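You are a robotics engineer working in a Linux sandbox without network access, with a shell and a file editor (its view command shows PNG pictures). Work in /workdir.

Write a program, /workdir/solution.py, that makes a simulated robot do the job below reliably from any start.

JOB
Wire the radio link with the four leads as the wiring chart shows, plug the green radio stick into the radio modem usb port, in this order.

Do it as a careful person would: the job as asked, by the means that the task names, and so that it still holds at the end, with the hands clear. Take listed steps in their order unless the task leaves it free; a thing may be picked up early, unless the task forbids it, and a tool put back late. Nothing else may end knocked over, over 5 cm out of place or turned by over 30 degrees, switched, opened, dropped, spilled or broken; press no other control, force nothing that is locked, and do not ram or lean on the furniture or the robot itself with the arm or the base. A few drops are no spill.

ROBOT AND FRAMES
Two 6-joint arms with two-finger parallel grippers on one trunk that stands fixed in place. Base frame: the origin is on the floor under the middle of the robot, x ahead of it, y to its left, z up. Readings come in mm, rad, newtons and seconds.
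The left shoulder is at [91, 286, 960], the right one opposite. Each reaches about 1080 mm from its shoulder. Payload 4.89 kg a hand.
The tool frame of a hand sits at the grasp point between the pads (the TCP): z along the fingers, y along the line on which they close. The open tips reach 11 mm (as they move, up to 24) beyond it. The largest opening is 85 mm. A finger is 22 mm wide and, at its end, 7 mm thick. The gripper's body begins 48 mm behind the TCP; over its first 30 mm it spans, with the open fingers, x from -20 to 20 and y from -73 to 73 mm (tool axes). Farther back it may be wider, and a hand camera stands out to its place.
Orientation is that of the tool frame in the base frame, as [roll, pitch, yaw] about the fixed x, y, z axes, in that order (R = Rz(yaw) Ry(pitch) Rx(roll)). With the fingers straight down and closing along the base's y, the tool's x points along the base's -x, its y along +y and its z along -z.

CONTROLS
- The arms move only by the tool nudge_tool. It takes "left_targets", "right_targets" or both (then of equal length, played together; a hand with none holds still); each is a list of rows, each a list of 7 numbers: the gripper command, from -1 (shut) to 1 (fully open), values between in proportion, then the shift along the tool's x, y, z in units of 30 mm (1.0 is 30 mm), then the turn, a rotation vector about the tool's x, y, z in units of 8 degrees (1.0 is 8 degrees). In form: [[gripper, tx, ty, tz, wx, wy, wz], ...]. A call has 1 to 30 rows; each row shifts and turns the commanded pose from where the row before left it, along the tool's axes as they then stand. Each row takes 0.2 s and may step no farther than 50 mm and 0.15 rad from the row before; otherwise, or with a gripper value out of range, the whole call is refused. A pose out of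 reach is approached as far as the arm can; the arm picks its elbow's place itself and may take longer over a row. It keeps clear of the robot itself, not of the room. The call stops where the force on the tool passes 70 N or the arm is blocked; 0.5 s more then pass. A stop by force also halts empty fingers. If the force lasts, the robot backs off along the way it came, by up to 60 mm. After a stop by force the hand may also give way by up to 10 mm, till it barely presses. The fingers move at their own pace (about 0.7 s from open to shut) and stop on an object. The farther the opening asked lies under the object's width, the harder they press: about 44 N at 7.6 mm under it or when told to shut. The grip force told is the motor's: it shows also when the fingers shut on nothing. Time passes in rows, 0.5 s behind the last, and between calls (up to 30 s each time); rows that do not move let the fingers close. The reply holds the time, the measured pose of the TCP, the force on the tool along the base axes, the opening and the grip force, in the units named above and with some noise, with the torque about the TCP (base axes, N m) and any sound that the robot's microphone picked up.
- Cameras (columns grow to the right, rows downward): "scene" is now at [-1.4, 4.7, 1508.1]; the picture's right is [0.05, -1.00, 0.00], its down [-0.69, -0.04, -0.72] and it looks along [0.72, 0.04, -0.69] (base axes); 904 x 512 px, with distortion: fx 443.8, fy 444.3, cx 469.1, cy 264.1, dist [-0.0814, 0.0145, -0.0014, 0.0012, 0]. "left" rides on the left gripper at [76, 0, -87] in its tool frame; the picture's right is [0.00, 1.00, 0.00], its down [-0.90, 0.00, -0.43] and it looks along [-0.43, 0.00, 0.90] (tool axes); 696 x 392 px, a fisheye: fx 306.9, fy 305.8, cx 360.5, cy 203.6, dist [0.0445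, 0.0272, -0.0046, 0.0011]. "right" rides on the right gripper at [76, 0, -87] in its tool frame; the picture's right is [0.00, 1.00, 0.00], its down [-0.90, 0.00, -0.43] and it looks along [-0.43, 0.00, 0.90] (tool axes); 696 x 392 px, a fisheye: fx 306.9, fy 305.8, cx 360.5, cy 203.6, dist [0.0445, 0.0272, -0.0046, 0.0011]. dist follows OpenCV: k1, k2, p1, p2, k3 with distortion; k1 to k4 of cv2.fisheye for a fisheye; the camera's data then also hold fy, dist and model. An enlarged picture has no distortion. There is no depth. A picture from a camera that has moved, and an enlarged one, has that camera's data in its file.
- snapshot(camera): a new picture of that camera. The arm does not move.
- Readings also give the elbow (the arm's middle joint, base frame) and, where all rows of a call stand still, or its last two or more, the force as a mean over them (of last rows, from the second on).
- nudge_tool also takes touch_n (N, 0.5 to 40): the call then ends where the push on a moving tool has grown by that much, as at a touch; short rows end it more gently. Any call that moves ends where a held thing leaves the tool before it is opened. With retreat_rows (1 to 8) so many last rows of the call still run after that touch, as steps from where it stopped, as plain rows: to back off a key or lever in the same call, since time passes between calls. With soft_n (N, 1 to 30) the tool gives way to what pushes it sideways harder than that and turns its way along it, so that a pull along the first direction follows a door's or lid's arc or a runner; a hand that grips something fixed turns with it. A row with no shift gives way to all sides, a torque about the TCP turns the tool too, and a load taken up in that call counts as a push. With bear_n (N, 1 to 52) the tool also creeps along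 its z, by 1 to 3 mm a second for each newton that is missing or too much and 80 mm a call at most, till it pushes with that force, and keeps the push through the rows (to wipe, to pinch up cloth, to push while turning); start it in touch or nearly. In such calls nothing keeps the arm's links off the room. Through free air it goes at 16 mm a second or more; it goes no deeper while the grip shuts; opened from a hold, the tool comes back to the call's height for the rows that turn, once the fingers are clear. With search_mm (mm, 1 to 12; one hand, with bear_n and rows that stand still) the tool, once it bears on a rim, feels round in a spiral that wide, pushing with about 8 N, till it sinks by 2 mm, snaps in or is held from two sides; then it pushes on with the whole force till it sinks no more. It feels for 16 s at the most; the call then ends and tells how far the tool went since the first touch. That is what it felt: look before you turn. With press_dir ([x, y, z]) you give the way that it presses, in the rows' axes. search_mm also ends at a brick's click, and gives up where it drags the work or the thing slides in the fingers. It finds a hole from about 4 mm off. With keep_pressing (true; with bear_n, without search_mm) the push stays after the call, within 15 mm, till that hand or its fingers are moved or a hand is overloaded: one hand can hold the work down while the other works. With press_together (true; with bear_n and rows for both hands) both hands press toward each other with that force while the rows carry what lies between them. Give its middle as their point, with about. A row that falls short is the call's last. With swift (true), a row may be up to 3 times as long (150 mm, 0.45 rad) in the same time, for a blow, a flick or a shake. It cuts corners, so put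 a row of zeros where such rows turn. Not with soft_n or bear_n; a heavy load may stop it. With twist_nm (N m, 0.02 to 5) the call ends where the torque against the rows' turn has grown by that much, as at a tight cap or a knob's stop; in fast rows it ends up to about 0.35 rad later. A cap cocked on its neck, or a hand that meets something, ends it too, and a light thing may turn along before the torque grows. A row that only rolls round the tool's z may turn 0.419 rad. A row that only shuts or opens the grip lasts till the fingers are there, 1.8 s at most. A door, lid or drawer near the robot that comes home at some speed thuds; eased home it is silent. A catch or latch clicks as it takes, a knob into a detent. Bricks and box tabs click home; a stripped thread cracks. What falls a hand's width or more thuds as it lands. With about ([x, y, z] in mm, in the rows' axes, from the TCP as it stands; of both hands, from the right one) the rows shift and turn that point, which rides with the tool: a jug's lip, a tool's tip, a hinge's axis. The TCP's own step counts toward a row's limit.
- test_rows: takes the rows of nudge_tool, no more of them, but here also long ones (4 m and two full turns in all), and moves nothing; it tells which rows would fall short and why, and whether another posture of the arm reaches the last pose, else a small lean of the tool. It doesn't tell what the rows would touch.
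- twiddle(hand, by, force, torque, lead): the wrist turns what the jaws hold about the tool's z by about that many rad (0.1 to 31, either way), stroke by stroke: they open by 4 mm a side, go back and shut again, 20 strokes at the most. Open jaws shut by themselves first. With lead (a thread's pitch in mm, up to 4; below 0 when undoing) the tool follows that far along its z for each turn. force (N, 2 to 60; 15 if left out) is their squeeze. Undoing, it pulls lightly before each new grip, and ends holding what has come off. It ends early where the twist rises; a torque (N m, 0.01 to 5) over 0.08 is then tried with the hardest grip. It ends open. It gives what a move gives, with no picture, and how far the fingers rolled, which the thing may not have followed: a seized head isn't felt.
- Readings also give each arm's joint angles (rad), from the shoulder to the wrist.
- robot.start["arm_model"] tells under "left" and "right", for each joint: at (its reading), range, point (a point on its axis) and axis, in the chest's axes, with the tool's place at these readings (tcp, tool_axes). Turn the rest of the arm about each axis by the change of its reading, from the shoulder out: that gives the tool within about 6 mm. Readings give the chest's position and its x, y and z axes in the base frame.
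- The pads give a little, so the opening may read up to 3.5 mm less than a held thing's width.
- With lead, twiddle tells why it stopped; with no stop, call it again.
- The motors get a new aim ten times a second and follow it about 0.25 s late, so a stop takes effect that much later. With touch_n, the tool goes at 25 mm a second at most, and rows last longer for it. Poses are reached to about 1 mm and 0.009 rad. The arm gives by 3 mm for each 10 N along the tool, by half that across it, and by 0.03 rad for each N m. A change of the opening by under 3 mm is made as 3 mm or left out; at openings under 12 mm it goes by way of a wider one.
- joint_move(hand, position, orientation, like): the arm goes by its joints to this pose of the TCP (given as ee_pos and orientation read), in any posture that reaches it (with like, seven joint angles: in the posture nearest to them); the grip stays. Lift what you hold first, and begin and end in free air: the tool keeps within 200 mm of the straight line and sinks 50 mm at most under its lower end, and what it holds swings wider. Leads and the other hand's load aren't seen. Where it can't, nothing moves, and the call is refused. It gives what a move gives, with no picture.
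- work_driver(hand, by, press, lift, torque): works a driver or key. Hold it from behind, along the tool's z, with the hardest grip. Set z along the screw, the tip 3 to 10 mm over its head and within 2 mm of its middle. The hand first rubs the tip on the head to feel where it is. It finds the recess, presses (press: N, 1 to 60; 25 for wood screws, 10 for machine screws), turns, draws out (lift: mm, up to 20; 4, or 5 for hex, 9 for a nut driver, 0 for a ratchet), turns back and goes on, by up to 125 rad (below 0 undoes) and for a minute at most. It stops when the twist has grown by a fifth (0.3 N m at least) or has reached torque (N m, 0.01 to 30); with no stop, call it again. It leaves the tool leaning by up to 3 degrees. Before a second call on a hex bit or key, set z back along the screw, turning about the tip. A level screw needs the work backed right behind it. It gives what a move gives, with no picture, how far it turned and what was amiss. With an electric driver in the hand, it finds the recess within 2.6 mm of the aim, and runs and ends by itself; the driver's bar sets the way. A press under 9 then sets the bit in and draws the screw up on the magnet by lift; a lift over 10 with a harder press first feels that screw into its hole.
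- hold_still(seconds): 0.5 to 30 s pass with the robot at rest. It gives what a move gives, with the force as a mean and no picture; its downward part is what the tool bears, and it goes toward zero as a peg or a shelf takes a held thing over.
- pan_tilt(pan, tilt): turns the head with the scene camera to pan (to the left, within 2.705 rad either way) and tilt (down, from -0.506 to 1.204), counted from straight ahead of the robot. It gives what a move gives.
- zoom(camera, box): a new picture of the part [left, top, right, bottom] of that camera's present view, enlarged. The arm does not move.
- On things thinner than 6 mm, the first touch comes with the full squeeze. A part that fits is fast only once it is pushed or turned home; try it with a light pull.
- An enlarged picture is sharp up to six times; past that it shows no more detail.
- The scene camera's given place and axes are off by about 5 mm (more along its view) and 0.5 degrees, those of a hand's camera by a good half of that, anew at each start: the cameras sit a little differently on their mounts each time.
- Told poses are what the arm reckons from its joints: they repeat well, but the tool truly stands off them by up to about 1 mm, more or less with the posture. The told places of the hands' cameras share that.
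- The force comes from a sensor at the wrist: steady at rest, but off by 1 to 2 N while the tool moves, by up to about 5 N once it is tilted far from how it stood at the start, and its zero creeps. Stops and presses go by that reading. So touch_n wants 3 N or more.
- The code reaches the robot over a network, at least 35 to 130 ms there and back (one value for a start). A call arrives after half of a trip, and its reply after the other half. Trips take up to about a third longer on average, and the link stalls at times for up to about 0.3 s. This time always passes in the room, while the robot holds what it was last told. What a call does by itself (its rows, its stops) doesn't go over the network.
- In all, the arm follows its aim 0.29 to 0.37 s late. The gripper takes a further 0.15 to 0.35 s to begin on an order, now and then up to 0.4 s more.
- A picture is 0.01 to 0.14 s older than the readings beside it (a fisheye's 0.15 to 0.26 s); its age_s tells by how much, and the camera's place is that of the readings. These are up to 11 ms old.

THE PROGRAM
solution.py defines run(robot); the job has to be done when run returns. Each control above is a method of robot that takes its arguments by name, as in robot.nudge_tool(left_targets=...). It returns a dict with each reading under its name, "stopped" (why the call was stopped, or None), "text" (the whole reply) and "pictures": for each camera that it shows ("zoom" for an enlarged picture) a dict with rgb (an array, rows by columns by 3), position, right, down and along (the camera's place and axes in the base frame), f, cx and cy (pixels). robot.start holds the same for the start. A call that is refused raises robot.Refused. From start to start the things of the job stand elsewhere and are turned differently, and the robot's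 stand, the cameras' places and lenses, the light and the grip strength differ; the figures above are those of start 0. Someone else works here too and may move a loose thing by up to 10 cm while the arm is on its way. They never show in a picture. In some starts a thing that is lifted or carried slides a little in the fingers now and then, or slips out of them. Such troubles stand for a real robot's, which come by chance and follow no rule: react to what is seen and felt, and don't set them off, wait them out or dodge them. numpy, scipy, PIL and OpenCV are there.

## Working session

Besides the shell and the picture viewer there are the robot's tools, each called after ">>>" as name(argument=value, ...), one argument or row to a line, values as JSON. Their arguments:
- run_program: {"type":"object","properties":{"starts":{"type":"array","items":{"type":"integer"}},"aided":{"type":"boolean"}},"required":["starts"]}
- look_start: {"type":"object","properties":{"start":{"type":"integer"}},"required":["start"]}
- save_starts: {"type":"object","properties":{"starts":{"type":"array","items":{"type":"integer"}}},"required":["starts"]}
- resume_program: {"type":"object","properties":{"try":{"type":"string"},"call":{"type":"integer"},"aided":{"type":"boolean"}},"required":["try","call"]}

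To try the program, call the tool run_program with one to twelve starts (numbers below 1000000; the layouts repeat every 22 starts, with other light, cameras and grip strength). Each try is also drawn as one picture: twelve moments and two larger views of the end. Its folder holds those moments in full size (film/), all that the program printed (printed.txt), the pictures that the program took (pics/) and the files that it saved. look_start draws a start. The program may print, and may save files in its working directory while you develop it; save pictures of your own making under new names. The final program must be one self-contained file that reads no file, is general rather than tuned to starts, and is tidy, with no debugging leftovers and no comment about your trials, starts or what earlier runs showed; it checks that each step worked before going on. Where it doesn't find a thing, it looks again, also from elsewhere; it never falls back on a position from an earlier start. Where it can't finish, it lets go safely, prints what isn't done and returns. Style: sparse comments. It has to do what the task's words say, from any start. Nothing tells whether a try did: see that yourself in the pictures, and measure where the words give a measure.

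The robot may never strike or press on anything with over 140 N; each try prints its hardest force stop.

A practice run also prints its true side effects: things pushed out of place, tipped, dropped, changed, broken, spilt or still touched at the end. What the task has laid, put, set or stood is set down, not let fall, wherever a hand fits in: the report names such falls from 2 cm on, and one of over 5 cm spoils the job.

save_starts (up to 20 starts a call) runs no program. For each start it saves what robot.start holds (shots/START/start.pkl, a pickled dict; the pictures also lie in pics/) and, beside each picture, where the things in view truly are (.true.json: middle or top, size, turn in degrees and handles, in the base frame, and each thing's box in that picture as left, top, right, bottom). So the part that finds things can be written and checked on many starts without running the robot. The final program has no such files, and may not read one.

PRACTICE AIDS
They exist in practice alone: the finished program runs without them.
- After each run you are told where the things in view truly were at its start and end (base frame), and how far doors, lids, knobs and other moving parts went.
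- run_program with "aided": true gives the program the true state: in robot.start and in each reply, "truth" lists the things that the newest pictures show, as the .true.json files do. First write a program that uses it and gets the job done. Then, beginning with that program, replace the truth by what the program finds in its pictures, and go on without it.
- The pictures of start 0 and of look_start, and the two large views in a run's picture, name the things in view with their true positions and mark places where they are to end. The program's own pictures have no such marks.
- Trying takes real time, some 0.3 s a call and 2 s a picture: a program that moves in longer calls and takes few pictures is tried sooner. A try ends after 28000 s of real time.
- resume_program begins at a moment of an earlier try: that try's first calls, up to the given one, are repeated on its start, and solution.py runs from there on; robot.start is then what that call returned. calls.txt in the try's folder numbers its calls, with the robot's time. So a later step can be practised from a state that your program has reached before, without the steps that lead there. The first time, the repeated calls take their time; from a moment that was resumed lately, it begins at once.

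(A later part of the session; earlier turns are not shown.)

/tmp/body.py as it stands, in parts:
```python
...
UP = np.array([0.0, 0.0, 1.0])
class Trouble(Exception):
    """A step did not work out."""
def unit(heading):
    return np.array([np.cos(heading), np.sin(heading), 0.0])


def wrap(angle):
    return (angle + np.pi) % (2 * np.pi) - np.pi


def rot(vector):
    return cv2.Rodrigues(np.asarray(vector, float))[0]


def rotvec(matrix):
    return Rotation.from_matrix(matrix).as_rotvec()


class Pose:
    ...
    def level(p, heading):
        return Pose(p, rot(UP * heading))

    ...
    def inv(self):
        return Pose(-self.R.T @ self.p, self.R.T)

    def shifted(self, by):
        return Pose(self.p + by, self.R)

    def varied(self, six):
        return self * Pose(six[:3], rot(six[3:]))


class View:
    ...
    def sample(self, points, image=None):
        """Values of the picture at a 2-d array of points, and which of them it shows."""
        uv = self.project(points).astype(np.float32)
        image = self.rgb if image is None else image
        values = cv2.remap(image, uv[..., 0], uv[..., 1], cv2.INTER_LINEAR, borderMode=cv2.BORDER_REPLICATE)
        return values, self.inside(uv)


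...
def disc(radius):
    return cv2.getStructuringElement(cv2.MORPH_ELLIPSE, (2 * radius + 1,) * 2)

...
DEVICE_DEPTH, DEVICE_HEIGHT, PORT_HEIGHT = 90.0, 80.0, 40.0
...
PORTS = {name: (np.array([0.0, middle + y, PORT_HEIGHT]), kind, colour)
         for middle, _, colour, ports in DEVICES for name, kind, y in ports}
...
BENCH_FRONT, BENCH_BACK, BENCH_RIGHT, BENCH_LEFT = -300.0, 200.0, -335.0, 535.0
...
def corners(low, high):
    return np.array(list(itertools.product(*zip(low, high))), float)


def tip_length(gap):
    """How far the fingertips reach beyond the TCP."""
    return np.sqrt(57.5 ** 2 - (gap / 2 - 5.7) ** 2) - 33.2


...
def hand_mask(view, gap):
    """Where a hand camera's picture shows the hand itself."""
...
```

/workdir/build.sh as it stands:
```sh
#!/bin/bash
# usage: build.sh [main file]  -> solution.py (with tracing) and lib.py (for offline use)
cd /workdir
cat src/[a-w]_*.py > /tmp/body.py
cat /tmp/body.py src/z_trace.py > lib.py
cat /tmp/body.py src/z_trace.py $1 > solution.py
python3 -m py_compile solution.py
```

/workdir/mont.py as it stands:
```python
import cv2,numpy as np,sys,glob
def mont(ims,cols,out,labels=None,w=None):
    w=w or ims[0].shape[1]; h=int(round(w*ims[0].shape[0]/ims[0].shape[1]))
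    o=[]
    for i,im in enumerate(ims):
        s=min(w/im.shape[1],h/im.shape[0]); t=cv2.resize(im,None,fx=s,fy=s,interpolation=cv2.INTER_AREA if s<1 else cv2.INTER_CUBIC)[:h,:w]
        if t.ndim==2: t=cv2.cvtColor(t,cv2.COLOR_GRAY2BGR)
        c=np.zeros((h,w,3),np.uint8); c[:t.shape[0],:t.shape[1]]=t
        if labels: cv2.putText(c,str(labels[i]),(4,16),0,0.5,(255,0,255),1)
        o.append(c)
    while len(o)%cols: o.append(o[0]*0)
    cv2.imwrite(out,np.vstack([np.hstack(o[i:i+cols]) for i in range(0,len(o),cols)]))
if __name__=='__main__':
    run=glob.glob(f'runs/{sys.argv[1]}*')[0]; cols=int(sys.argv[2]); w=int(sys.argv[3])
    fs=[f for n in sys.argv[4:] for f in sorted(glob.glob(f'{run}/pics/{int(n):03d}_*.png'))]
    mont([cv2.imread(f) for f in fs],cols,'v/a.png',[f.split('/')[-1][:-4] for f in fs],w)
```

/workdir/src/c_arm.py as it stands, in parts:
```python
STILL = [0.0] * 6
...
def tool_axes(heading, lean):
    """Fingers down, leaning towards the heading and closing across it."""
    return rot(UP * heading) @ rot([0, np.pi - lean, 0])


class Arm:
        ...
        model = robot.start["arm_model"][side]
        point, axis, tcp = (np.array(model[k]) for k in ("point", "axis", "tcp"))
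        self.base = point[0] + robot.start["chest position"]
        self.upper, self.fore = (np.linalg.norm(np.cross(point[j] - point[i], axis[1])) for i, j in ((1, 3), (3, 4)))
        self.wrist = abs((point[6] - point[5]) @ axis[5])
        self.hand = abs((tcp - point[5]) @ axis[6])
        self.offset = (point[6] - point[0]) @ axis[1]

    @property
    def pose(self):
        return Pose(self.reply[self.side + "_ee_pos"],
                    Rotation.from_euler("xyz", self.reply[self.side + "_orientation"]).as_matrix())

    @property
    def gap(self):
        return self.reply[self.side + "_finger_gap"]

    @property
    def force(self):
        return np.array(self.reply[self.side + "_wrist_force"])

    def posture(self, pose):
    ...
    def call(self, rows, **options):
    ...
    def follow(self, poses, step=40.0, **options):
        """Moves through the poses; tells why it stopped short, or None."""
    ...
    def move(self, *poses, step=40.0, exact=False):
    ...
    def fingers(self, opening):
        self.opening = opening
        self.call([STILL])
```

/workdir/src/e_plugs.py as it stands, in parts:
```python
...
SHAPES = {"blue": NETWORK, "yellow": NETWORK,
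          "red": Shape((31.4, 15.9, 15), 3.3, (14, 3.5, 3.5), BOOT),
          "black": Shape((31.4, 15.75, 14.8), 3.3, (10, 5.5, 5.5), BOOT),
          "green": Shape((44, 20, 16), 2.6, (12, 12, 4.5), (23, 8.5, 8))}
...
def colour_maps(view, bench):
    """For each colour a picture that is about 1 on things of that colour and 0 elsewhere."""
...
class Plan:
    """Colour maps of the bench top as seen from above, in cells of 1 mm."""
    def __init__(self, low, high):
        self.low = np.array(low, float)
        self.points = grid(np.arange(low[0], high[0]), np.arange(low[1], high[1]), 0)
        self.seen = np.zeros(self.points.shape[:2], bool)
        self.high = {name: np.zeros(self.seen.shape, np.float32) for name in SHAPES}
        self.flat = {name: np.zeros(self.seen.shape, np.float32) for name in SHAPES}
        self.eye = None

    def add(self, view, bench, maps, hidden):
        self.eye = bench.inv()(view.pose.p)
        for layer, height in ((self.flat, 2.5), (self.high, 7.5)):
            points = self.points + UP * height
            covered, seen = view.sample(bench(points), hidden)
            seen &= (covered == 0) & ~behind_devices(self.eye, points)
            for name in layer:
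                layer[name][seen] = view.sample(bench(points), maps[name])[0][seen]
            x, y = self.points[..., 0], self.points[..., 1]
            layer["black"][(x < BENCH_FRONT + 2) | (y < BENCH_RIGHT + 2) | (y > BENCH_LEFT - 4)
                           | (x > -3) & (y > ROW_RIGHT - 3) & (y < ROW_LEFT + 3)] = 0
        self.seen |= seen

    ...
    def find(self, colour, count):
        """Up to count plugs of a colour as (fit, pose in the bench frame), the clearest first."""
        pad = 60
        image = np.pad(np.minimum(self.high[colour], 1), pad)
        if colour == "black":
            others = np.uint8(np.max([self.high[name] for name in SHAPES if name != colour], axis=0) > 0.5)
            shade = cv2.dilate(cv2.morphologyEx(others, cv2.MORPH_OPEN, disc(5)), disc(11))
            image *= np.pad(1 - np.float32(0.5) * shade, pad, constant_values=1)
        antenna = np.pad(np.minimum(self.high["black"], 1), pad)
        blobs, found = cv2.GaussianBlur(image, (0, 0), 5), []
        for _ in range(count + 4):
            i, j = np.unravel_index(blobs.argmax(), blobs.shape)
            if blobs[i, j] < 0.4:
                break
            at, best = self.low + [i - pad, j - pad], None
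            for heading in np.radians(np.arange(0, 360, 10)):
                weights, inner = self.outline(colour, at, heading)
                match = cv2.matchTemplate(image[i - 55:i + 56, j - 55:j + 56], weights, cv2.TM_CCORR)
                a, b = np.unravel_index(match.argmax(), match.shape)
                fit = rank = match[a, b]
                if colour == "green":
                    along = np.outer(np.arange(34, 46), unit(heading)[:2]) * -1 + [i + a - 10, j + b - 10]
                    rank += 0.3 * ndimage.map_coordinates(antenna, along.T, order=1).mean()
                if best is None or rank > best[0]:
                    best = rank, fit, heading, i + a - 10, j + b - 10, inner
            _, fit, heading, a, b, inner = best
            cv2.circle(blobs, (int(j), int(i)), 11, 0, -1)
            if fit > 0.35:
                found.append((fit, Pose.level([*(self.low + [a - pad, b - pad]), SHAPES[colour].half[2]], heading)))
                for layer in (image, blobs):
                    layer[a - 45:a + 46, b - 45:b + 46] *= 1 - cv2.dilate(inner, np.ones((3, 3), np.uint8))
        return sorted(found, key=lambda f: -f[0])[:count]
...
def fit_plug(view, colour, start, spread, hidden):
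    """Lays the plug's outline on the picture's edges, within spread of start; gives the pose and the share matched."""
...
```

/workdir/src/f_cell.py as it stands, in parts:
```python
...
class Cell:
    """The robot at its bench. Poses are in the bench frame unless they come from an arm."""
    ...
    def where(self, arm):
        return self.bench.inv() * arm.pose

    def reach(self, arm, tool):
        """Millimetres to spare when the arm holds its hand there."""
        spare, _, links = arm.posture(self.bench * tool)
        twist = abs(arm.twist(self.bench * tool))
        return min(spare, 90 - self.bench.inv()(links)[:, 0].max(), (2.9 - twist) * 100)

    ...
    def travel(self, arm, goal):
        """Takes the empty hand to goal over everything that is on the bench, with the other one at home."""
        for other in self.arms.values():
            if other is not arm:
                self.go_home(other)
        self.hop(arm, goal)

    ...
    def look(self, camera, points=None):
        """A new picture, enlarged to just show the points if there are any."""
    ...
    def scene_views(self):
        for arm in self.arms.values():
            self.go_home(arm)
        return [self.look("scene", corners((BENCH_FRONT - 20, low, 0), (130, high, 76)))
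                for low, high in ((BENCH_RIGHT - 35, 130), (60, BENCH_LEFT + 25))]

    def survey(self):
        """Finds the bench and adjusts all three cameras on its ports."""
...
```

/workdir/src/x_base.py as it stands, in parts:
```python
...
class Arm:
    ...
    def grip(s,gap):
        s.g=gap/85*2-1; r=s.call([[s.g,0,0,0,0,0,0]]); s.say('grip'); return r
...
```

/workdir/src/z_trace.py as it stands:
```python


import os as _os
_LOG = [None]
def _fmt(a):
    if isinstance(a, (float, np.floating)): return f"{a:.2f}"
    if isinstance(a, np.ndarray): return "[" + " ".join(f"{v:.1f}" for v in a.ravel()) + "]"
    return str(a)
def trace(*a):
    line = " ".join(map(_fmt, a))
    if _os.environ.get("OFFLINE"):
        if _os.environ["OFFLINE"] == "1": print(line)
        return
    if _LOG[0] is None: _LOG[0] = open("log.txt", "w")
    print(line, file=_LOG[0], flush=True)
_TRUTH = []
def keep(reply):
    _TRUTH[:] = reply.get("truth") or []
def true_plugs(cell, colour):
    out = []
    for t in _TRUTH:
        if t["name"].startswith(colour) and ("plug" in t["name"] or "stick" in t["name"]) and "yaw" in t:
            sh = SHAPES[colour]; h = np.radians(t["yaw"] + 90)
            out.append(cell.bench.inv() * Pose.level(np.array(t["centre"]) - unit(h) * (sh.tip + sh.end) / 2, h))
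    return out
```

View /workdir/v/a.png

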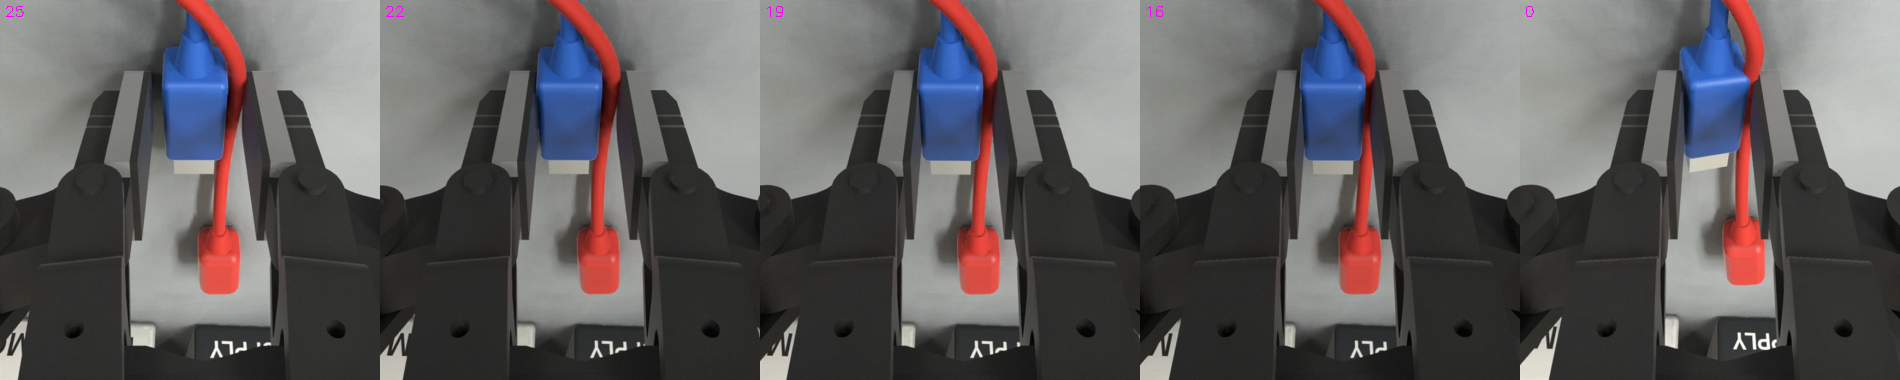

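```bash
cd /workdir
python3 - <<'E'
p='src/e_plugs.py'; s=open(p).read()
s=s.replace('''                if colour == "green":
                    along = np.outer(np.arange(34, 46), unit(heading)[:2]) * -1 + [i + a - 10, j + b - 10]
                    rank += 0.3 * ndimage.map_coordinates(antenna, along.T, order=1).mean()
''','''                behind = [i + a - 10, j + b - 10] - np.outer(np.arange(32, 46), unit(heading)[:2])
                rank += 0.2 * ndimage.map_coordinates(cords, behind.T, order=1).mean()
''').replace('''        antenna = np.pad(np.minimum(self.high["black"], 1), pad)
''','''        cords = np.pad(cv2.dilate(np.minimum(self.high["black" if colour == "green" else colour], 1), disc(4)), pad)
''')
open(p,'w').write(s)
p='src/f_cell.py'; s=open(p).read()
s=s.replace('''        return [self.look("scene", corners((BENCH_FRONT - 20, low, 0), (130, high, 76)))
                for low, high in ((BENCH_RIGHT - 35, 130), (60, BENCH_LEFT + 25))]
''','''        return [self.look("scene", corners((BENCH_FRONT - 30, y, 0), (20, y + 320, PORT_HEIGHT + 15)))
                for y in np.linspace(BENCH_RIGHT - 10, BENCH_LEFT - 310, 3)]

    def overview(self):
        plan = Plan((BENCH_FRONT - 80, BENCH_RIGHT - 40), (BENCH_BACK, BENCH_LEFT + 25))
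        for view in sorted(self.scene_views(), key=lambda view: view.focal[0]):
            plan.add(view, self.bench, colour_maps(view, self.bench), np.zeros(view.rgb.shape[:2], np.uint8))
        show(plan, self)
        return plan
''')
open(p,'w').write(s)
E
cat >> src/z_trace.py <<'E'
_N = [0]
def show(plan, cell):
    if _os.environ.get("OFFLINE"): return
    import pickle
    _N[0] += 1
    im = np.zeros(plan.seen.shape + (3,), np.uint8)
    for view in plan.views:
        v, ok = view.sample(cell.bench(plan.points + UP * 4)); im[ok] = v[ok]
    cv2.imwrite(f"over{_N[0]:02d}.jpg", im[::-1, ::-1, ::-1][140:])
    pickle.dump((cell.bench.p, cell.bench.heading, cell.mounts, getattr(cell, "plugged", None)), open(f"over{_N[0]:02d}.pkl", "wb"))
    trace("overview", _N[0])
E
python3 - <<'E'
p='/workdir/src/e_plugs.py'; s=open(p).read()
s=s.replace("        self.eye = None\n","        self.eye, self.views = None, []\n").replace("        self.eye = bench.inv()(view.pose.p)\n","        self.eye = bench.inv()(view.pose.p)\n        self.views.append(view)\n")
open(p,'w').write(s)
E
cat > src/g_skills.py <<'E'


OPEN, HOVER = 38.0, 45.0
ON_BENCH = (9, 9, 2, 0.15, 0.08, 0.35)  # how far a fit may go from its start: mm along x, y, z and rad about them
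IN_HAND = (6, 0.7, 4, 0.03, 0.2, 0.04)
IN_PORT = (6, 3, 3, 0.05, 0.05, 0.05)


def grip_pose(colour, plug, lean, over=1.2):
    """The tool's pose for holding a plug that lies there, the fingertips so far over the bench."""
    c, s, tip = np.cos(lean), np.sin(lean), tip_length(20)
    back = max(tip * s + 11 * c - SHAPES[colour].half[0] + 5, 18 * s)
    return Pose([*(plug.p - back * unit(plug.heading))[:2], tip * c + 11 * s + over], tool_axes(plug.heading, lean))


def seat(colour, port):
    return Pose(PORTS[port][0] - [SHAPES[colour].half[0], 0, 0])


class Hand:
    """What one arm does with a plug."""

    def __init__(self, cell, arm):
        self.cell, self.arm = cell, arm
        self.colour = self.grip = None

    @property
    def tool(self):
        return self.cell.where(self.arm)

    @property
    def plug(self):
        return self.tool * self.grip

    def close_up(self, colour, guess):
        view = self.cell.look(self.arm.side, guess(corners((-45, -32, -7), (42, 32, 8))))
        return view, hand_mask(view, self.arm.gap)

    def fit(self, sight, colour, guess, spread, shifts):
        """The best fit from several starts, in the bench frame, or None."""
        bench, best = self.cell.bench, (None, 0.0)
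        for shift in shifts:
            found = fit_plug(sight[0], colour, bench * guess.varied(np.array(shift, float)), spread, sight[1])
            best = max(best, found, key=lambda f: f[1])
            if best[1] > 0.93:
                break
        trace("fit", colour, best[1], best[0] and (guess.inv() * bench.inv() * best[0]).p,
              best[0] and np.degrees(rotvec((guess.inv() * bench.inv() * best[0]).R)))
        return bench.inv() * best[0] if best[1] > 0.7 else None

    def spot(self, colour, guess):
        """The plug that lies at or near guess, seen from where the hand is."""
        starts = [(0, y, 0, 0, 0, turn) for turn in (0, np.pi) for y in (0, 10, -10)]
        plug = self.fit(self.close_up(colour, guess), colour, guess, ON_BENCH, starts)
        if plug is None:
            raise Trouble(f"the {colour} plug is not where it was seen")
        return plug

    def guarded(self, *tools, force=8.0, step=20.0):
        """Moves slowly and ends at a touch; tells whether the way was free."""
        self.arm.follow([self.cell.bench * tool for tool in tools], step, touch_n=force)
        return np.linalg.norm(self.tool.p - tools[-1].p) < 3

    def pick(self, colour, guess, lean):
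        cell, arm = self.cell, self.arm
        arm.opening = OPEN
        for _ in range(3):
            cell.travel(arm, grip_pose(colour, guess, lean).shifted(UP * HOVER))
            plug = self.spot(colour, guess)
            near = np.linalg.norm(plug.p - guess.p) < 15 and abs(wrap(plug.heading - guess.heading)) < 0.3
            guess = plug
            if near:
                break
        tool = grip_pose(colour, plug, lean)
        cell.move(arm, tool.shifted(UP * 22), exact=True)
        if not self.guarded(tool, force=5):
            cell.move(arm, tool.shifted(UP * HOVER))
            raise Trouble(f"something is in the fingers' way at the {colour} plug")
        width = 2 * SHAPES[colour].half[1]
        arm.fingers(width + 6)
        arm.fingers(width + 1.5)
        trace("staged", arm.gap, arm.squeeze)
        if arm.squeeze < 2.5:
            arm.fingers(0)
        trace("shut", arm.gap, arm.squeeze)
        if arm.opening > 0 or abs(arm.gap - width) > 1.6:
            self.let_go()
            raise Trouble(f"the fingers did not close cleanly on the {colour} plug")
        self.colour, self.grip = colour, self.square(self.tool.inv() * plug)

    @staticmethod
    def square(grip):
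        """The same place in the hand, but centred between the pads and flat against them."""
        return Pose(grip.p * [1, 0, 1], rot([0, np.arctan2(-grip.R[2, 0], grip.R[0, 0]), 0]))

    def carry(self, *plugs):
        if not self.guarded(*(plug * self.grip.inv() for plug in plugs), force=10):
            raise Trouble(f"the {self.colour} lead is caught")

    def check_hold(self):
        starts = [(x, 0, 0, 0, pitch, 0) for pitch in (0, 0.3, -0.3) for x in (0, 7, -7)]
        plug = self.fit(self.close_up(self.colour, self.plug), self.colour, self.plug, IN_HAND, starts)
        if plug is None:
            raise Trouble(f"the {self.colour} plug is no longer properly in the hand")
        return self.square(self.tool.inv() * plug)

    def let_go(self):
        self.arm.fingers(2 * SHAPES[self.colour or "green"].half[1] + 11)
        self.colour = self.grip = None
        self.cell.move(self.arm, self.tool.shifted(UP * HOVER), step=15)

    def lay_down(self):
        tool = self.tool
        self.guarded(tool.shifted(UP * (SHAPES[self.colour].half[2] - self.plug.p[2])), force=4)
        self.let_go()

    def insert(self, port):
        colour, arm = self.colour, self.arm
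        home, nose = seat(colour, port), SHAPES[colour].tip - SHAPES[colour].half[0]
        self.check_hold()
        self.carry(home.shifted([-nose - 5, 0, 0]))
        self.cell.move(arm, home.shifted([-nose - 2, 0, 0]) * self.grip.inv(), step=10, exact=True)
        arm.call([STILL] * 3, bear_n=25, press_dir=list(self.grip.R[:, 0]), search_mm=4)
        trace(arm.reply["text"].replace("\n", " | ")[:0], [l for l in arm.reply["text"].split("\n") if "went" in l])
        trace("seated", self.plug.p - home.p)
        self.check_hold()
        self.let_go()
        self.fit(self.close_up(colour, home), colour, home, IN_PORT, [(0,) * 6])
E
python3 - <<'E'
p='/workdir/src/c_arm.py'; s=open(p).read()
s=s.replace('''    @property
    def force(self):''','''    @property
    def squeeze(self):
        return self.reply[self.side + "_gripper_force"]

    @property
    def force(self):''')
open(p,'w').write(s)
E
cat > src/x_script.py <<'E'


def at(a, s, heading, h=40):
    return Pose.level([a, s, h], np.radians(heading))

def run(robot):
    cell = Cell(robot)
    cell.survey()
    hands = [Hand(cell, a) for a in cell.arms.values()]
    def do(colour, which, way, port=None):
        plan = cell.overview()
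        found = [p for f, p in plan.find(colour, 4) if f > 0.5 and p.p[0] < (-20 if colour != "green" else 200) or f > 0.6]
        found = [p for p in found if not any(c == colour and abs(p.p[1] - PORTS[q][0][1]) < 25 and p.p[0] > -35 for q, c in done.items())][:2]
        trace("==", colour, which, port, *[np.r_[p.p[:2], np.degrees(p.heading)] for p in found])
        plug = max(found, key=lambda p: p.p[1] * which)
        way = way(plug) + ([seat(colour, port).shifted([-60, 0, 0])] if port else [])
        best = None
        for hand in hands:
            for lean in np.radians((16, 24, 32)):
                g = grip_pose(colour, plug, lean); grip = g.inv() * plug
                m = min(cell.reach(hand.arm, t) for t in [g, g.shifted(UP * 45)] + [w * grip.inv() for w in way + ([seat(colour, port)] if port else [])])
                m = min(m, 25) - lean
                if best is None or m > best[0]: best = m, hand, lean
        m, hand, lean = best
        trace("arm", hand.arm.side, m, np.degrees(lean))
        if m < 0: raise Trouble("reach")
        hand.pick(colour, plug, lean)
        hand.carry(hand.plug.shifted(UP * 32.5), *way)
        if port:
            hand.insert(port); done[port] = colour
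        else:
            hand.lay_down()
    done = {}
    try:
        do("red", -1, lambda p: [at(-190, p.p[1] - 30, -30), at(-245, p.p[1] - 130, -75), at(-250, -80, -80)])
        do("blue", -1, lambda p: [at(-160, p.p[1] - 30, -30), at(-200, p.p[1] - 130, -75), at(-205, 50, -80)])
        do("black", 1, lambda p: [at(-100, p.p[1] + 40, 20), at(-100, 320, 40)], "24V")
        do("black", -1, lambda p: [at(-120, 230, -20)], "DC")
        do("yellow", 1, lambda p: [at(-100, p.p[1] + 40, 20), at(-100, 50, 20)])
        do("yellow", 1, lambda p: [at(-100, 170, 20)], "LAN")
        do("yellow", -1, lambda p: [at(-120, 50, -20)], "2")
        do("blue", -1, lambda p: [at(-170, -40, -40)], "NET")
        do("blue", 1, lambda p: [at(-190, 70, 40), at(-140, 42, 0)], "3")
        do("red", -1, lambda p: [at(-190, -170, -30)], "IN")
        do("red", 1, lambda p: [at(-220, -60, 40), at(-160, -113, 0)], "TRIG")
        do("green", 1, lambda p: [at(-120, p.p[1], 0), at(-200, 400, 0), at(-200, 227, 0)], "USB")
    except Trouble as e:
        print("trouble", e)
    cell.overview()
E
./build.sh src/x_script.py
```

```text
(no output)
```

>>> run_program(
  starts=[7,2],
)

```text
start 7: the program ran to its end; ended at 434 s after 202 calls; force stops 0; side effects: rl blue lead a is still touched; rl blue lead b does not stay where it was left; picture: runs/009_start7/film.png
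truly, at the start (base frame, mm): blue network lead middle [719.0, 354.0, 743.0]; blue network plug middle [815.0, 423.0, 747.0], turned -81.0 degrees; blue network plug middle [832.0, 320.0, 747.0], turned -81.0 degrees; red trigger lead middle [716.0, 227.0, 743.0]; red trigger plug middle [831.0, 259.0, 747.0], turned -100.0 degrees; red trigger plug middle [812.0, 156.0, 747.0], turned -100.0 degrees; black power lead middle [701.0, 38.0, 743.0]; black power plug middle [818.0, 47.0, 747.0], turned -112.0 degrees; black power plug middle [779.0, -50.0, 747.0], turned -112.0 degrees; yellow network lead middle [690.0, -214.0, 743.0]; yellow network plug middle [765.0, -122.0, 747.0], turned -65.0 degrees; yellow network plug middle [809.0, -217.0, 747.0], turned -65.0 degrees; green radio stick middle [876.0, 482.0, 748.0], turned -96.0 degrees; yellow cleaning cloth middle [819.0, 708.0, 851.0], its own corners [[948.0, 849.0, 851.0], [688.0, 839.0, 851.0], [695.0, 576.0, 851.0], [954.0, 586.0, 852.0]], 100% lying open
truly, at the end (base frame, mm): blue network lead middle [345.0, 450.0, 981.0]; blue network plug middle [445.0, 487.0, 1109.0], turned -60.0 degrees; blue network plug middle [298.0, 437.0, 791.0], turned 143.0 degrees; red trigger lead middle [680.0, 98.0, 743.0]; red trigger plug middle [812.0, 227.0, 747.0], turned -50.0 degrees; red trigger plug middle [646.0, -79.0, 747.0], turned -177.0 degrees; black power lead middle [725.0, 291.0, 755.0]; black power plug middle [877.0, 336.0, 780.0], turned -87.0 degrees; black power plug middle [702.0, 143.0, 750.0], turned -167.0 degrees; yellow network lead middle [772.0, 136.0, 768.0]; yellow network plug middle [877.0, 186.0, 780.0], turned -90.0 degrees; yellow network plug middle [880.0, 83.0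, 780.0], turned -93.0 degrees; green radio stick middle [876.0, 482.0, 748.0], turned -96.0 degrees; radio modem usb port middle [901.0, 227.0, 780.0], turned -90.0 degrees
trouble the blue lead is caught

start 2: the program ran to its end; ended at 330 s after 155 calls; force stops 0; side effects: none; picture: runs/009_start2/film.png
truly, at the start (base frame, mm): blue network lead middle [718.0, 351.0, 743.0]; blue network plug middle [833.0, 380.0, 747.0], turned -102.0 degrees; blue network plug middle [812.0, 278.0, 747.0], turned -102.0 degrees; red trigger lead middle [678.0, 203.0, 743.0]; red trigger plug middle [794.0, 226.0, 747.0], turned -105.0 degrees; red trigger plug middle [767.0, 125.0, 747.0], turned -105.0 degrees; black power lead middle [711.0, 0.0, 743.0]; black power plug middle [822.0, 35.0, 747.0], turned -99.0 degrees; black power plug middle [807.0, -67.0, 747.0], turned -99.0 degrees; yellow network lead middle [597.0, -128.0, 742.0]; yellow network plug middle [714.0, -108.0, 747.0], turned -106.0 degrees; yellow network plug middle [685.0, -208.0, 747.0], turned -106.0 degrees; green radio stick middle [907.0, 463.0, 748.0], turned -107.0 degrees; yellow cleaning cloth middle [819.0, 708.0, 851.0], its own corners [[948.0, 849.0, 851.0], [688.0, 839.0, 851.0], [695.0, 576.0, 851.0], [954.0, 586.0, 852.0]], 100% lying open
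truly, at the end (base frame, mm): blue network lead middle [689.0, 340.0, 744.0]; blue network plug middle [831.0, 364.0, 747.0], turned -90.0 degrees; blue network plug middle [740.0, 243.0, 752.0], turned -116.0 degrees; red trigger lead middle [673.0, 108.0, 743.0]; red trigger plug middle [795.0, 218.0, 747.0], turned -60.0 degrees; red trigger plug middle [699.0, -54.0, 747.0], turned -159.0 degrees; black power lead middle [789.0, 265.0, 765.0]; black power plug middle [878.0, 337.0, 780.0], turned -89.0 degrees; black power plug middle [874.0, 266.0, 779.0], turned -86.0 degrees; yellow network lead middle [730.0, 96.0, 757.0]; yellow network plug middle [877.0, 185.0, 781.0], turned -89.0 degrees; yellow network plug middle [685.0, -79.0, 749.0], turned -177.0 degrees; green radio stick middle [907.0, 463.0, 748.0], turned -107.0 degrees; radio modem usb port middle [901.0, 227.0, 780.0], turned -90.0 degrees
trouble something is in the fingers' way at the yellow plug
```

```bash
cd /workdir; cat > ov.py <<'E'
import sys,glob,cv2
from mont import mont
run=glob.glob(f'runs/{sys.argv[1]}*')[0]
fs=sorted(glob.glob(run+'/over*.jpg'))
if len(sys.argv)>2: fs=[f for f in fs if int(f[-6:-4]) in map(int,sys.argv[2:])]
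n=len(fs); cols=2 if n<=4 else 3 if n<=12 else 4
mont([cv2.imread(f) for f in fs],cols,'v/a.png',[f[-6:-4] for f in fs],{2:800,3:600,4:470}[cols])
E
python3 ov.py 009_start7; grep -v "^    \|^ports" runs/009_start7/log.txt | cut -c1-200; grep "heard\|stopped" runs/009_start7/log.txt | cut -c1-250
```

```text
bench guess [900.9 1.6 731.2] 0.28 11
bench [895.2 0.4 740.7] -0.02 [-4.1 -0.5 -10.3 2.7 11.1 -6.1] [1.8 0.2 3.4 -1.9 -3.4 -5.0] [-1.2 3.7 -1.9 -2.5 0.1 -7.4]
overview 1
== red -1 None [-67.0 260.0 -10.0] [-85.0 157.0 -10.0]
arm left 24.72 16.00
fit red 1.00 [1.4 0.2 -0.7] [-0.1 0.7 0.1]
staged 17.20 0.00
shut 16.10 36.90
overview 2
== blue -1 None [-83.0 423.0 10.0] [-65.0 321.0 10.0]
arm left 24.72 16.00
fit blue 1.00 [0.7 -1.1 -0.1] [0.1 0.2 -0.4]
staged 18.00 0.10
shut 16.10 36.90
overview 3
== black 1 24V [-79.0 46.0 -20.0] [-123.0 -49.0 -20.0]
arm left 24.72 16.00
fit black 1.00 [3.3 2.0 -1.2] [0.1 0.1 -1.7]
staged 16.70 0.10
shut 16.10 36.50
fit black 0.97 [-2.2 0.9 2.4] [0.1 2.7 -0.5]
 ['the left tool went since the first touch: [10.0, 0.1, 2.0]']
seated [0.5 -1.2 0.5]
fit black 0.97 [0.3 0.3 0.8] [0.1 -1.5 -0.1]
fit black 0.98 [0.7 -1.1 -0.6] [-0.8 -0.3 1.5]
overview 4
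== black -1 DC [-118.0 43.0 -70.0]
arm left 24.72 16.00
fit black 1.00 [1.0 0.4 -1.3] [0.2 -0.0 -1.8]
staged 16.70 0.00
shut 16.10 36.60
fit black 1.00 [-0.1 0.6 0.9] [0.1 -2.5 -0.3]
 ['the left tool went since the first touch: [9.9, -0.4, 2.2]']
seated [0.1 -0.9 0.2]
fit black 1.00 [0.2 0.4 0.3] [0.1 -2.0 -0.1]
fit black 0.98 [0.9 -0.1 -0.4] [-0.5 0.6 0.4]
overview 5
== yellow 1 None [-89.0 -220.0 20.0] [-133.0 -125.0 20.0]
arm left 24.72 16.00
fit yellow 1.00 [4.4 1.6 -1.3] [-0.2 0.3 4.9]
staged 18.00 0.10
shut 16.10 36.70
overview 6
== yellow 1 LAN [-100.0 48.0 30.0] [-85.0 -209.0 -30.0]
arm left 24.72 16.00
fit yellow 1.00 [2.1 -0.3 -1.5] [0.1 0.2 -1.9]
staged 18.00 0.00
shut 16.10 36.80
fit yellow 1.00 [0.1 0.2 0.5] [0.1 -0.3 -0.2]
 ['the left tool went since the first touch: [6.5, -0.1, 1.3]']
seated [-2.1 -1.0 0.1]
fit yellow 1.00 [0.1 0.5 0.2] [0.2 -0.2 -0.5]
fit yellow 1.00 [-1.8 -0.1 -1.0] [0.0 0.5 -0.0]
overview 7
== yellow -1 2 [-113.0 -90.0 -70.0]
arm left 24.72 16.00
fit yellow 1.00 [1.7 1.6 -1.0] [0.6 0.1 1.5]
staged 18.00 0.00
shut 16.10 37.00
fit yellow 1.00 [0.6 0.6 0.5] [0.3 -0.2 -0.7]
 ['the left tool went since the first touch: [10.7, 0.0, 2.3]']
seated [0.8 -0.5 1.0]
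fit yellow 1.00 [0.5 0.4 0.3] [0.2 -0.5 -0.3]
fit yellow 1.00 [1.4 -0.1 -0.5] [0.2 0.6 0.0]
overview 8
== blue -1 NET [-83.0 395.0 -10.0] [-129.0 164.0 -80.0]
arm left 24.72 16.00
fit blue 0.92 [-0.2 0.2 0.1] [0.2 1.4 3.6]
staged 18.00 0.00
shut 16.10 36.60
fit blue 1.00 [1.4 0.4 0.6] [0.0 1.4 -0.3]
 ['the left tool went since the first touch: [5.2, -0.4, 1.0]']
seated [-6.0 0.4 0.9]
fit blue 1.00 [1.6 0.5 1.2] [0.0 1.0 -0.4]
fit blue 1.00 [-4.5 2.6 0.2] [0.4 0.2 -2.9]
overview 9
== blue 1 3 [-146.0 261.0 80.0]
arm left 24.72 16.00
fit blue 0.91 [-0.6 -1.1 -0.2] [-0.3 0.2 3.5]
staged 18.00 0.00
shut 16.10 37.30
overview 10
    left 3 t 178.70 [875.0 338.3 804.6] F [-4.0 0.1 2.1] gap 16.10 stopped in row 3 (left hand): it sank and bears again, or is held from two sides; the commanded pose is now th heard: snap
    left 3 t 224.90 [876.0 267.7 802.5] F [-3.4 -0.5 2.6] gap 16.10 stopped in row 3 (left hand): it sank and bears again, or is held from two sides; the commanded pose is now th heard: snap
    left 3 t 304.30 [872.1 185.5 801.6] F [-4.1 -0.3 2.6] gap 16.10 stopped in row 3 (left hand): it sank and bears again, or is held from two sides; the commanded pose is now th
    left 3 t 350.90 [876.1 81.6 804.2] F [-4.2 0.4 1.4] gap 16.10 stopped in row 3 (left hand): it sank and bears again, or is held from two sides; the commanded pose is now th heard: snap
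    left 3 t 399.40 [867.8 -69.0 801.5] F [-3.6 0.7 2.2] gap 16.10 stopped in row 3 (left hand): it sank and bears again, or is held from two sides; the commanded pose is now th
    left 23 t 429.30 [741.6 208.0 801.3] F [3.4 2.0 0.4] gap 16.10 stopped in row 6 (left hand): the force on the tool changed by as much as was asked; the commanded pose now li
    left 15 t 433.20 [447.9 489.4 1130.4] F [-0.7 -0.2 0.0] gap 16.10  heard: pop
```

View /workdir/v/a.png

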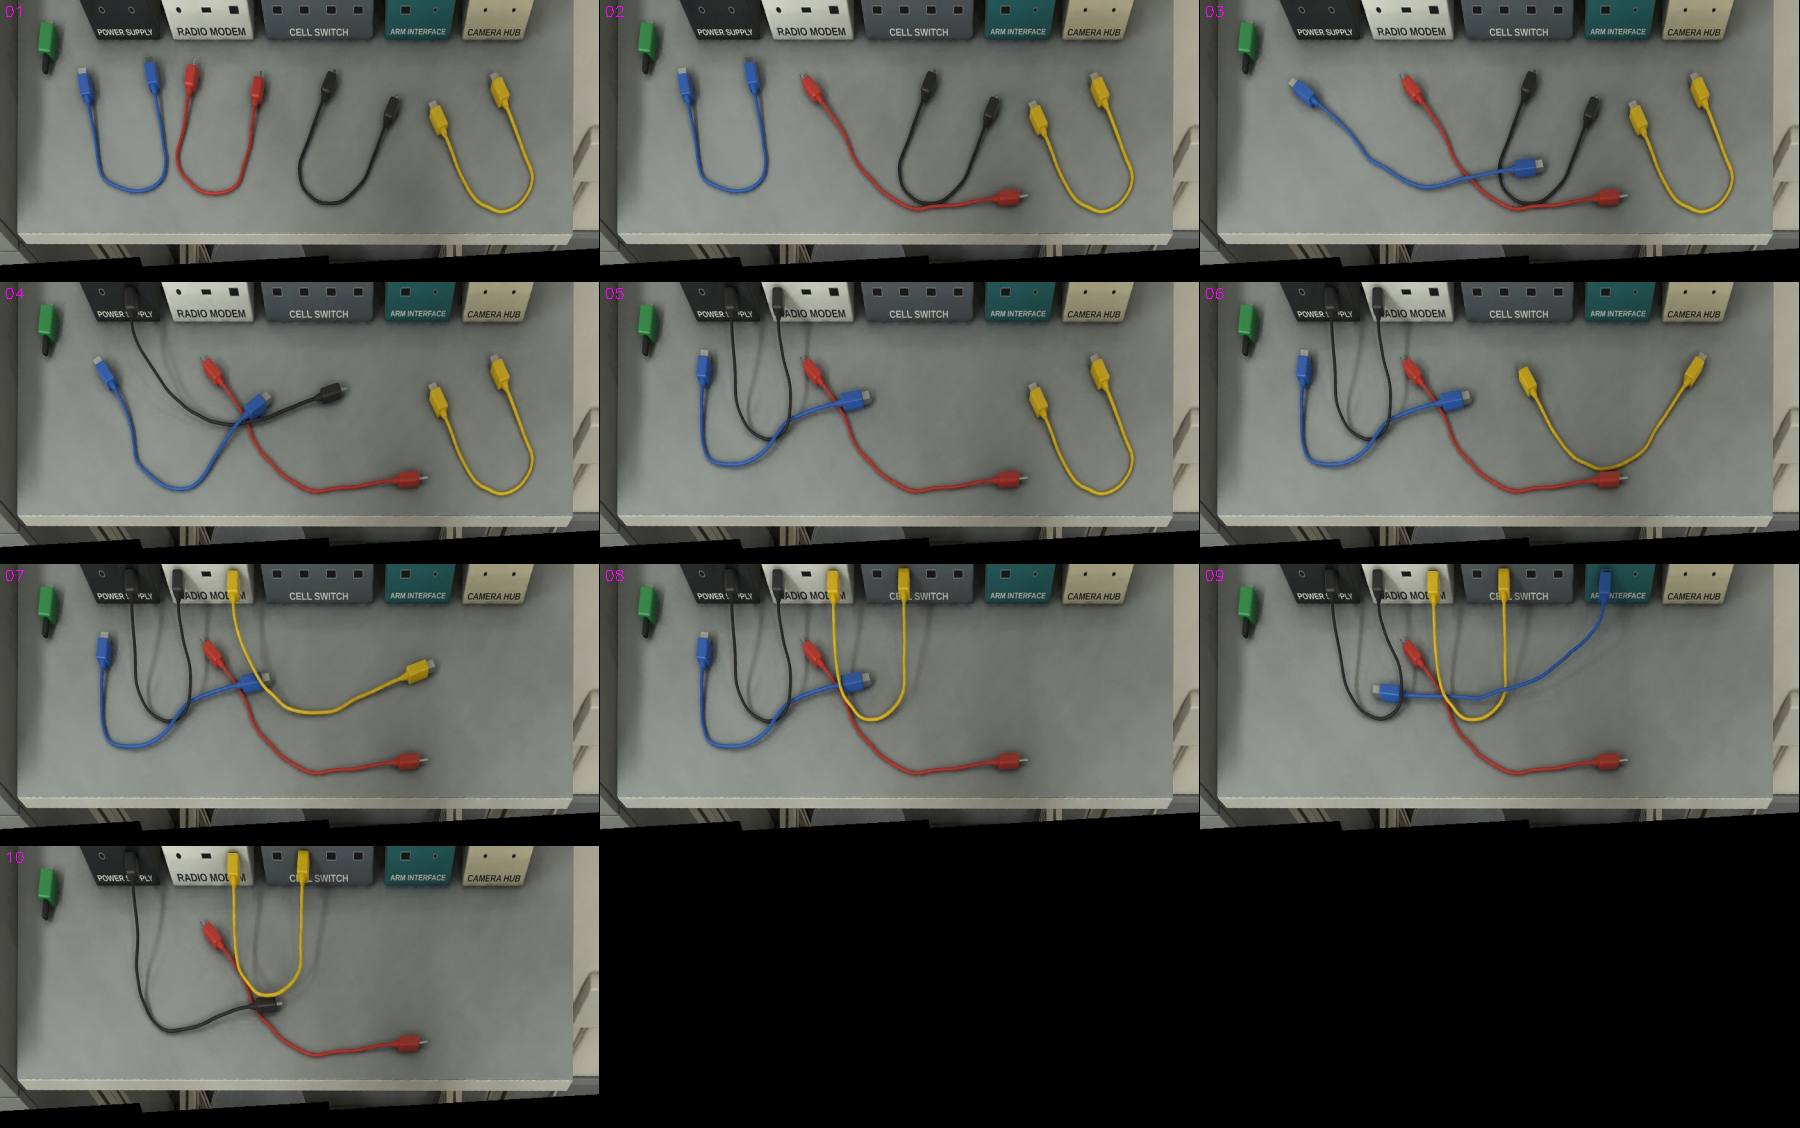

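```bash
cd /workdir
python3 ov.py 009_start2; for d in runs/009_* runs/007_*; do echo $d $(stat -c %y $d/pics/000_scene.png | cut -c12-19) $(ls -t $d/pics/*.png | head -1 | xargs stat -c %y | cut -c12-19) $(stat -c %y $d/film.png | cut -c12-19); done; grep "heard\|stopped\|seated" runs/009_start2/log.txt | cut -c1-150; tail -12 runs/009_start2/log.txt | cut -c1-150; sed -n '/== black 1/,/overview/p' runs/009_start7/log.txt | cut -c1-100
```

```text
runs/009_start2 00:00:00 00:00:00 00:00:00
runs/009_start7 00:00:00 00:00:00 00:00:00
runs/007_start13 00:00:00 00:00:00 00:00:00
runs/007_start3 00:00:00 00:00:00 00:00:00
runs/007_start8 00:00:00 00:00:00 00:00:00
runs/007_start9 00:00:00 00:00:00 00:00:00
    left 2 t 82.50 [645.4 -72.7 770.3] F [-1.5 1.0 2.5] gap 16.00 stopped in row 2 (left hand): the force on the tool changed by as much as was asked;
    left 2 t 122.00 [690.2 57.6 772.6] F [-2.0 0.5 2.4] gap 16.00 stopped in row 2 (left hand): the force on the tool changed by as much as was asked;
    left 3 t 172.00 [875.4 337.9 800.9] F [-3.4 0.6 1.4] gap 16.00 stopped in row 3 (left hand): it sank and bears again, or is held from two sides; t
seated [-0.0 -0.8 -0.2]
    left 3 t 223.40 [874.0 267.3 802.6] F [-2.1 -0.3 0.1] gap 16.00 stopped in row 3 (left hand): it sank and bears again, or is held from two sides; 
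seated [-3.5 -1.0 2.3]
    left 3 t 302.80 [873.3 185.5 801.4] F [-2.3 -0.2 -0.4] gap 16.00 stopped in row 3 (left hand): it sank and bears again, or is held from two sides;
seated [-2.3 -0.5 -0.3]
    left 2 t 323.60 [687.4 -76.0 771.6] F [0.1 0.1 0.4] gap 38.00 stopped in row 2 (left hand): the force on the tool changed by as much as was asked;
    left 17 t 310.20 [449.2 488.8 1130.8] F [0.8 -0.2 0.0] gap 26.80 
overview 7
== yellow -1 2 [-209.0 -81.0 -90.0]
arm left 24.72 16.00
    left 20 t 319.50 [685.8 -74.8 812.8] F [0.0 0.1 0.6] gap 38.00 
fit yellow 1.00 [1.3 1.3 -0.8] [-0.3 2.8 4.4]
    left 1 t 320.80 [686.6 -75.7 790.5] F [0.0 -0.1 0.8] gap 38.00 
    left 1 t 321.70 [687.5 -75.4 788.3] F [-0.3 0.2 0.3] gap 38.00 
    left 2 t 323.60 [687.4 -76.0 771.6] F [0.1 0.1 0.4] gap 38.00 stopped in row 2 (left hand): the force on the tool changed by as much as was asked;
    left 2 t 324.70 [686.3 -75.1 812.6] F [0.0 0.3 -0.4] gap 38.00 
    left 20 t 329.50 [445.2 488.5 1131.4] F [0.3 -0.4 0.1] gap 38.00 
overview 8
== black 1 24V [-79.0 46.0 -20.0] [-123.0 -49.0 -20.0]
arm left 24.72 16.00
    left 19 t 146.70 [809.2 48.8 814.6] F [-0.7 0.4 1.4] gap 38.10 
fit black 1.00 [3.3 2.0 -1.2] [0.1 0.1 -1.7]
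    left 1 t 147.90 [813.2 48.8 791.9] F [-0.1 -0.8 0.8] gap 38.10 
    left 1 t 148.90 [814.2 50.2 789.6] F [-0.3 -0.1 0.6] gap 38.10 
    left 2 t 150.60 [813.1 49.2 769.7] F [-0.3 0.0 1.7] gap 38.10 
    left 1 t 151.90 [813.1 49.3 769.7] F [-0.3 -0.3 1.8] gap 22.00 
    left 1 t 153.10 [813.1 49.2 769.7] F [-0.1 0.2 1.6] gap 16.70 
staged 16.70 0.10
    left 1 t 154.60 [813.0 49.2 769.8] F [-0.7 -0.3 1.6] gap 16.10 
shut 16.10 36.50
    left 29 t 169.00 [811.7 338.2 803.4] F [-0.5 -1.0 0.1] gap 16.10 
fit black 0.97 [-2.2 0.9 2.4] [0.1 2.7 -0.5]
    left 3 t 172.20 [856.4 339.4 803.8] F [-0.2 -0.7 0.5] gap 16.10 
    left 1 t 173.20 [859.3 338.3 803.4] F [-0.1 -0.6 -0.1] gap 16.10 
    left 1 t 174.30 [860.6 339.8 803.4] F [-0.2 -0.5 -0.3] gap 16.10 
    left 3 t 178.70 [875.0 338.3 804.6] F [-4.0 0.1 2.1] gap 16.10 stopped in row 3 (left hand): it 
 ['the left tool went since the first touch: [10.0, 0.1, 2.0]']
seated [0.5 -1.2 0.5]
fit black 0.97 [0.3 0.3 0.8] [0.1 -1.5 -0.1]
    left 1 t 180.30 [875.9 338.0 803.9] F [0.0 0.1 0.6] gap 26.80 
    left 3 t 181.80 [876.9 338.1 848.3] F [-0.8 -0.7 -0.3] gap 26.80 
fit black 0.98 [0.7 -1.1 -0.6] [-0.8 -0.3 1.5]
    left 16 t 186.10 [449.3 489.2 1129.9] F [-0.1 -0.3 0.2] gap 26.80 
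overview 4
```

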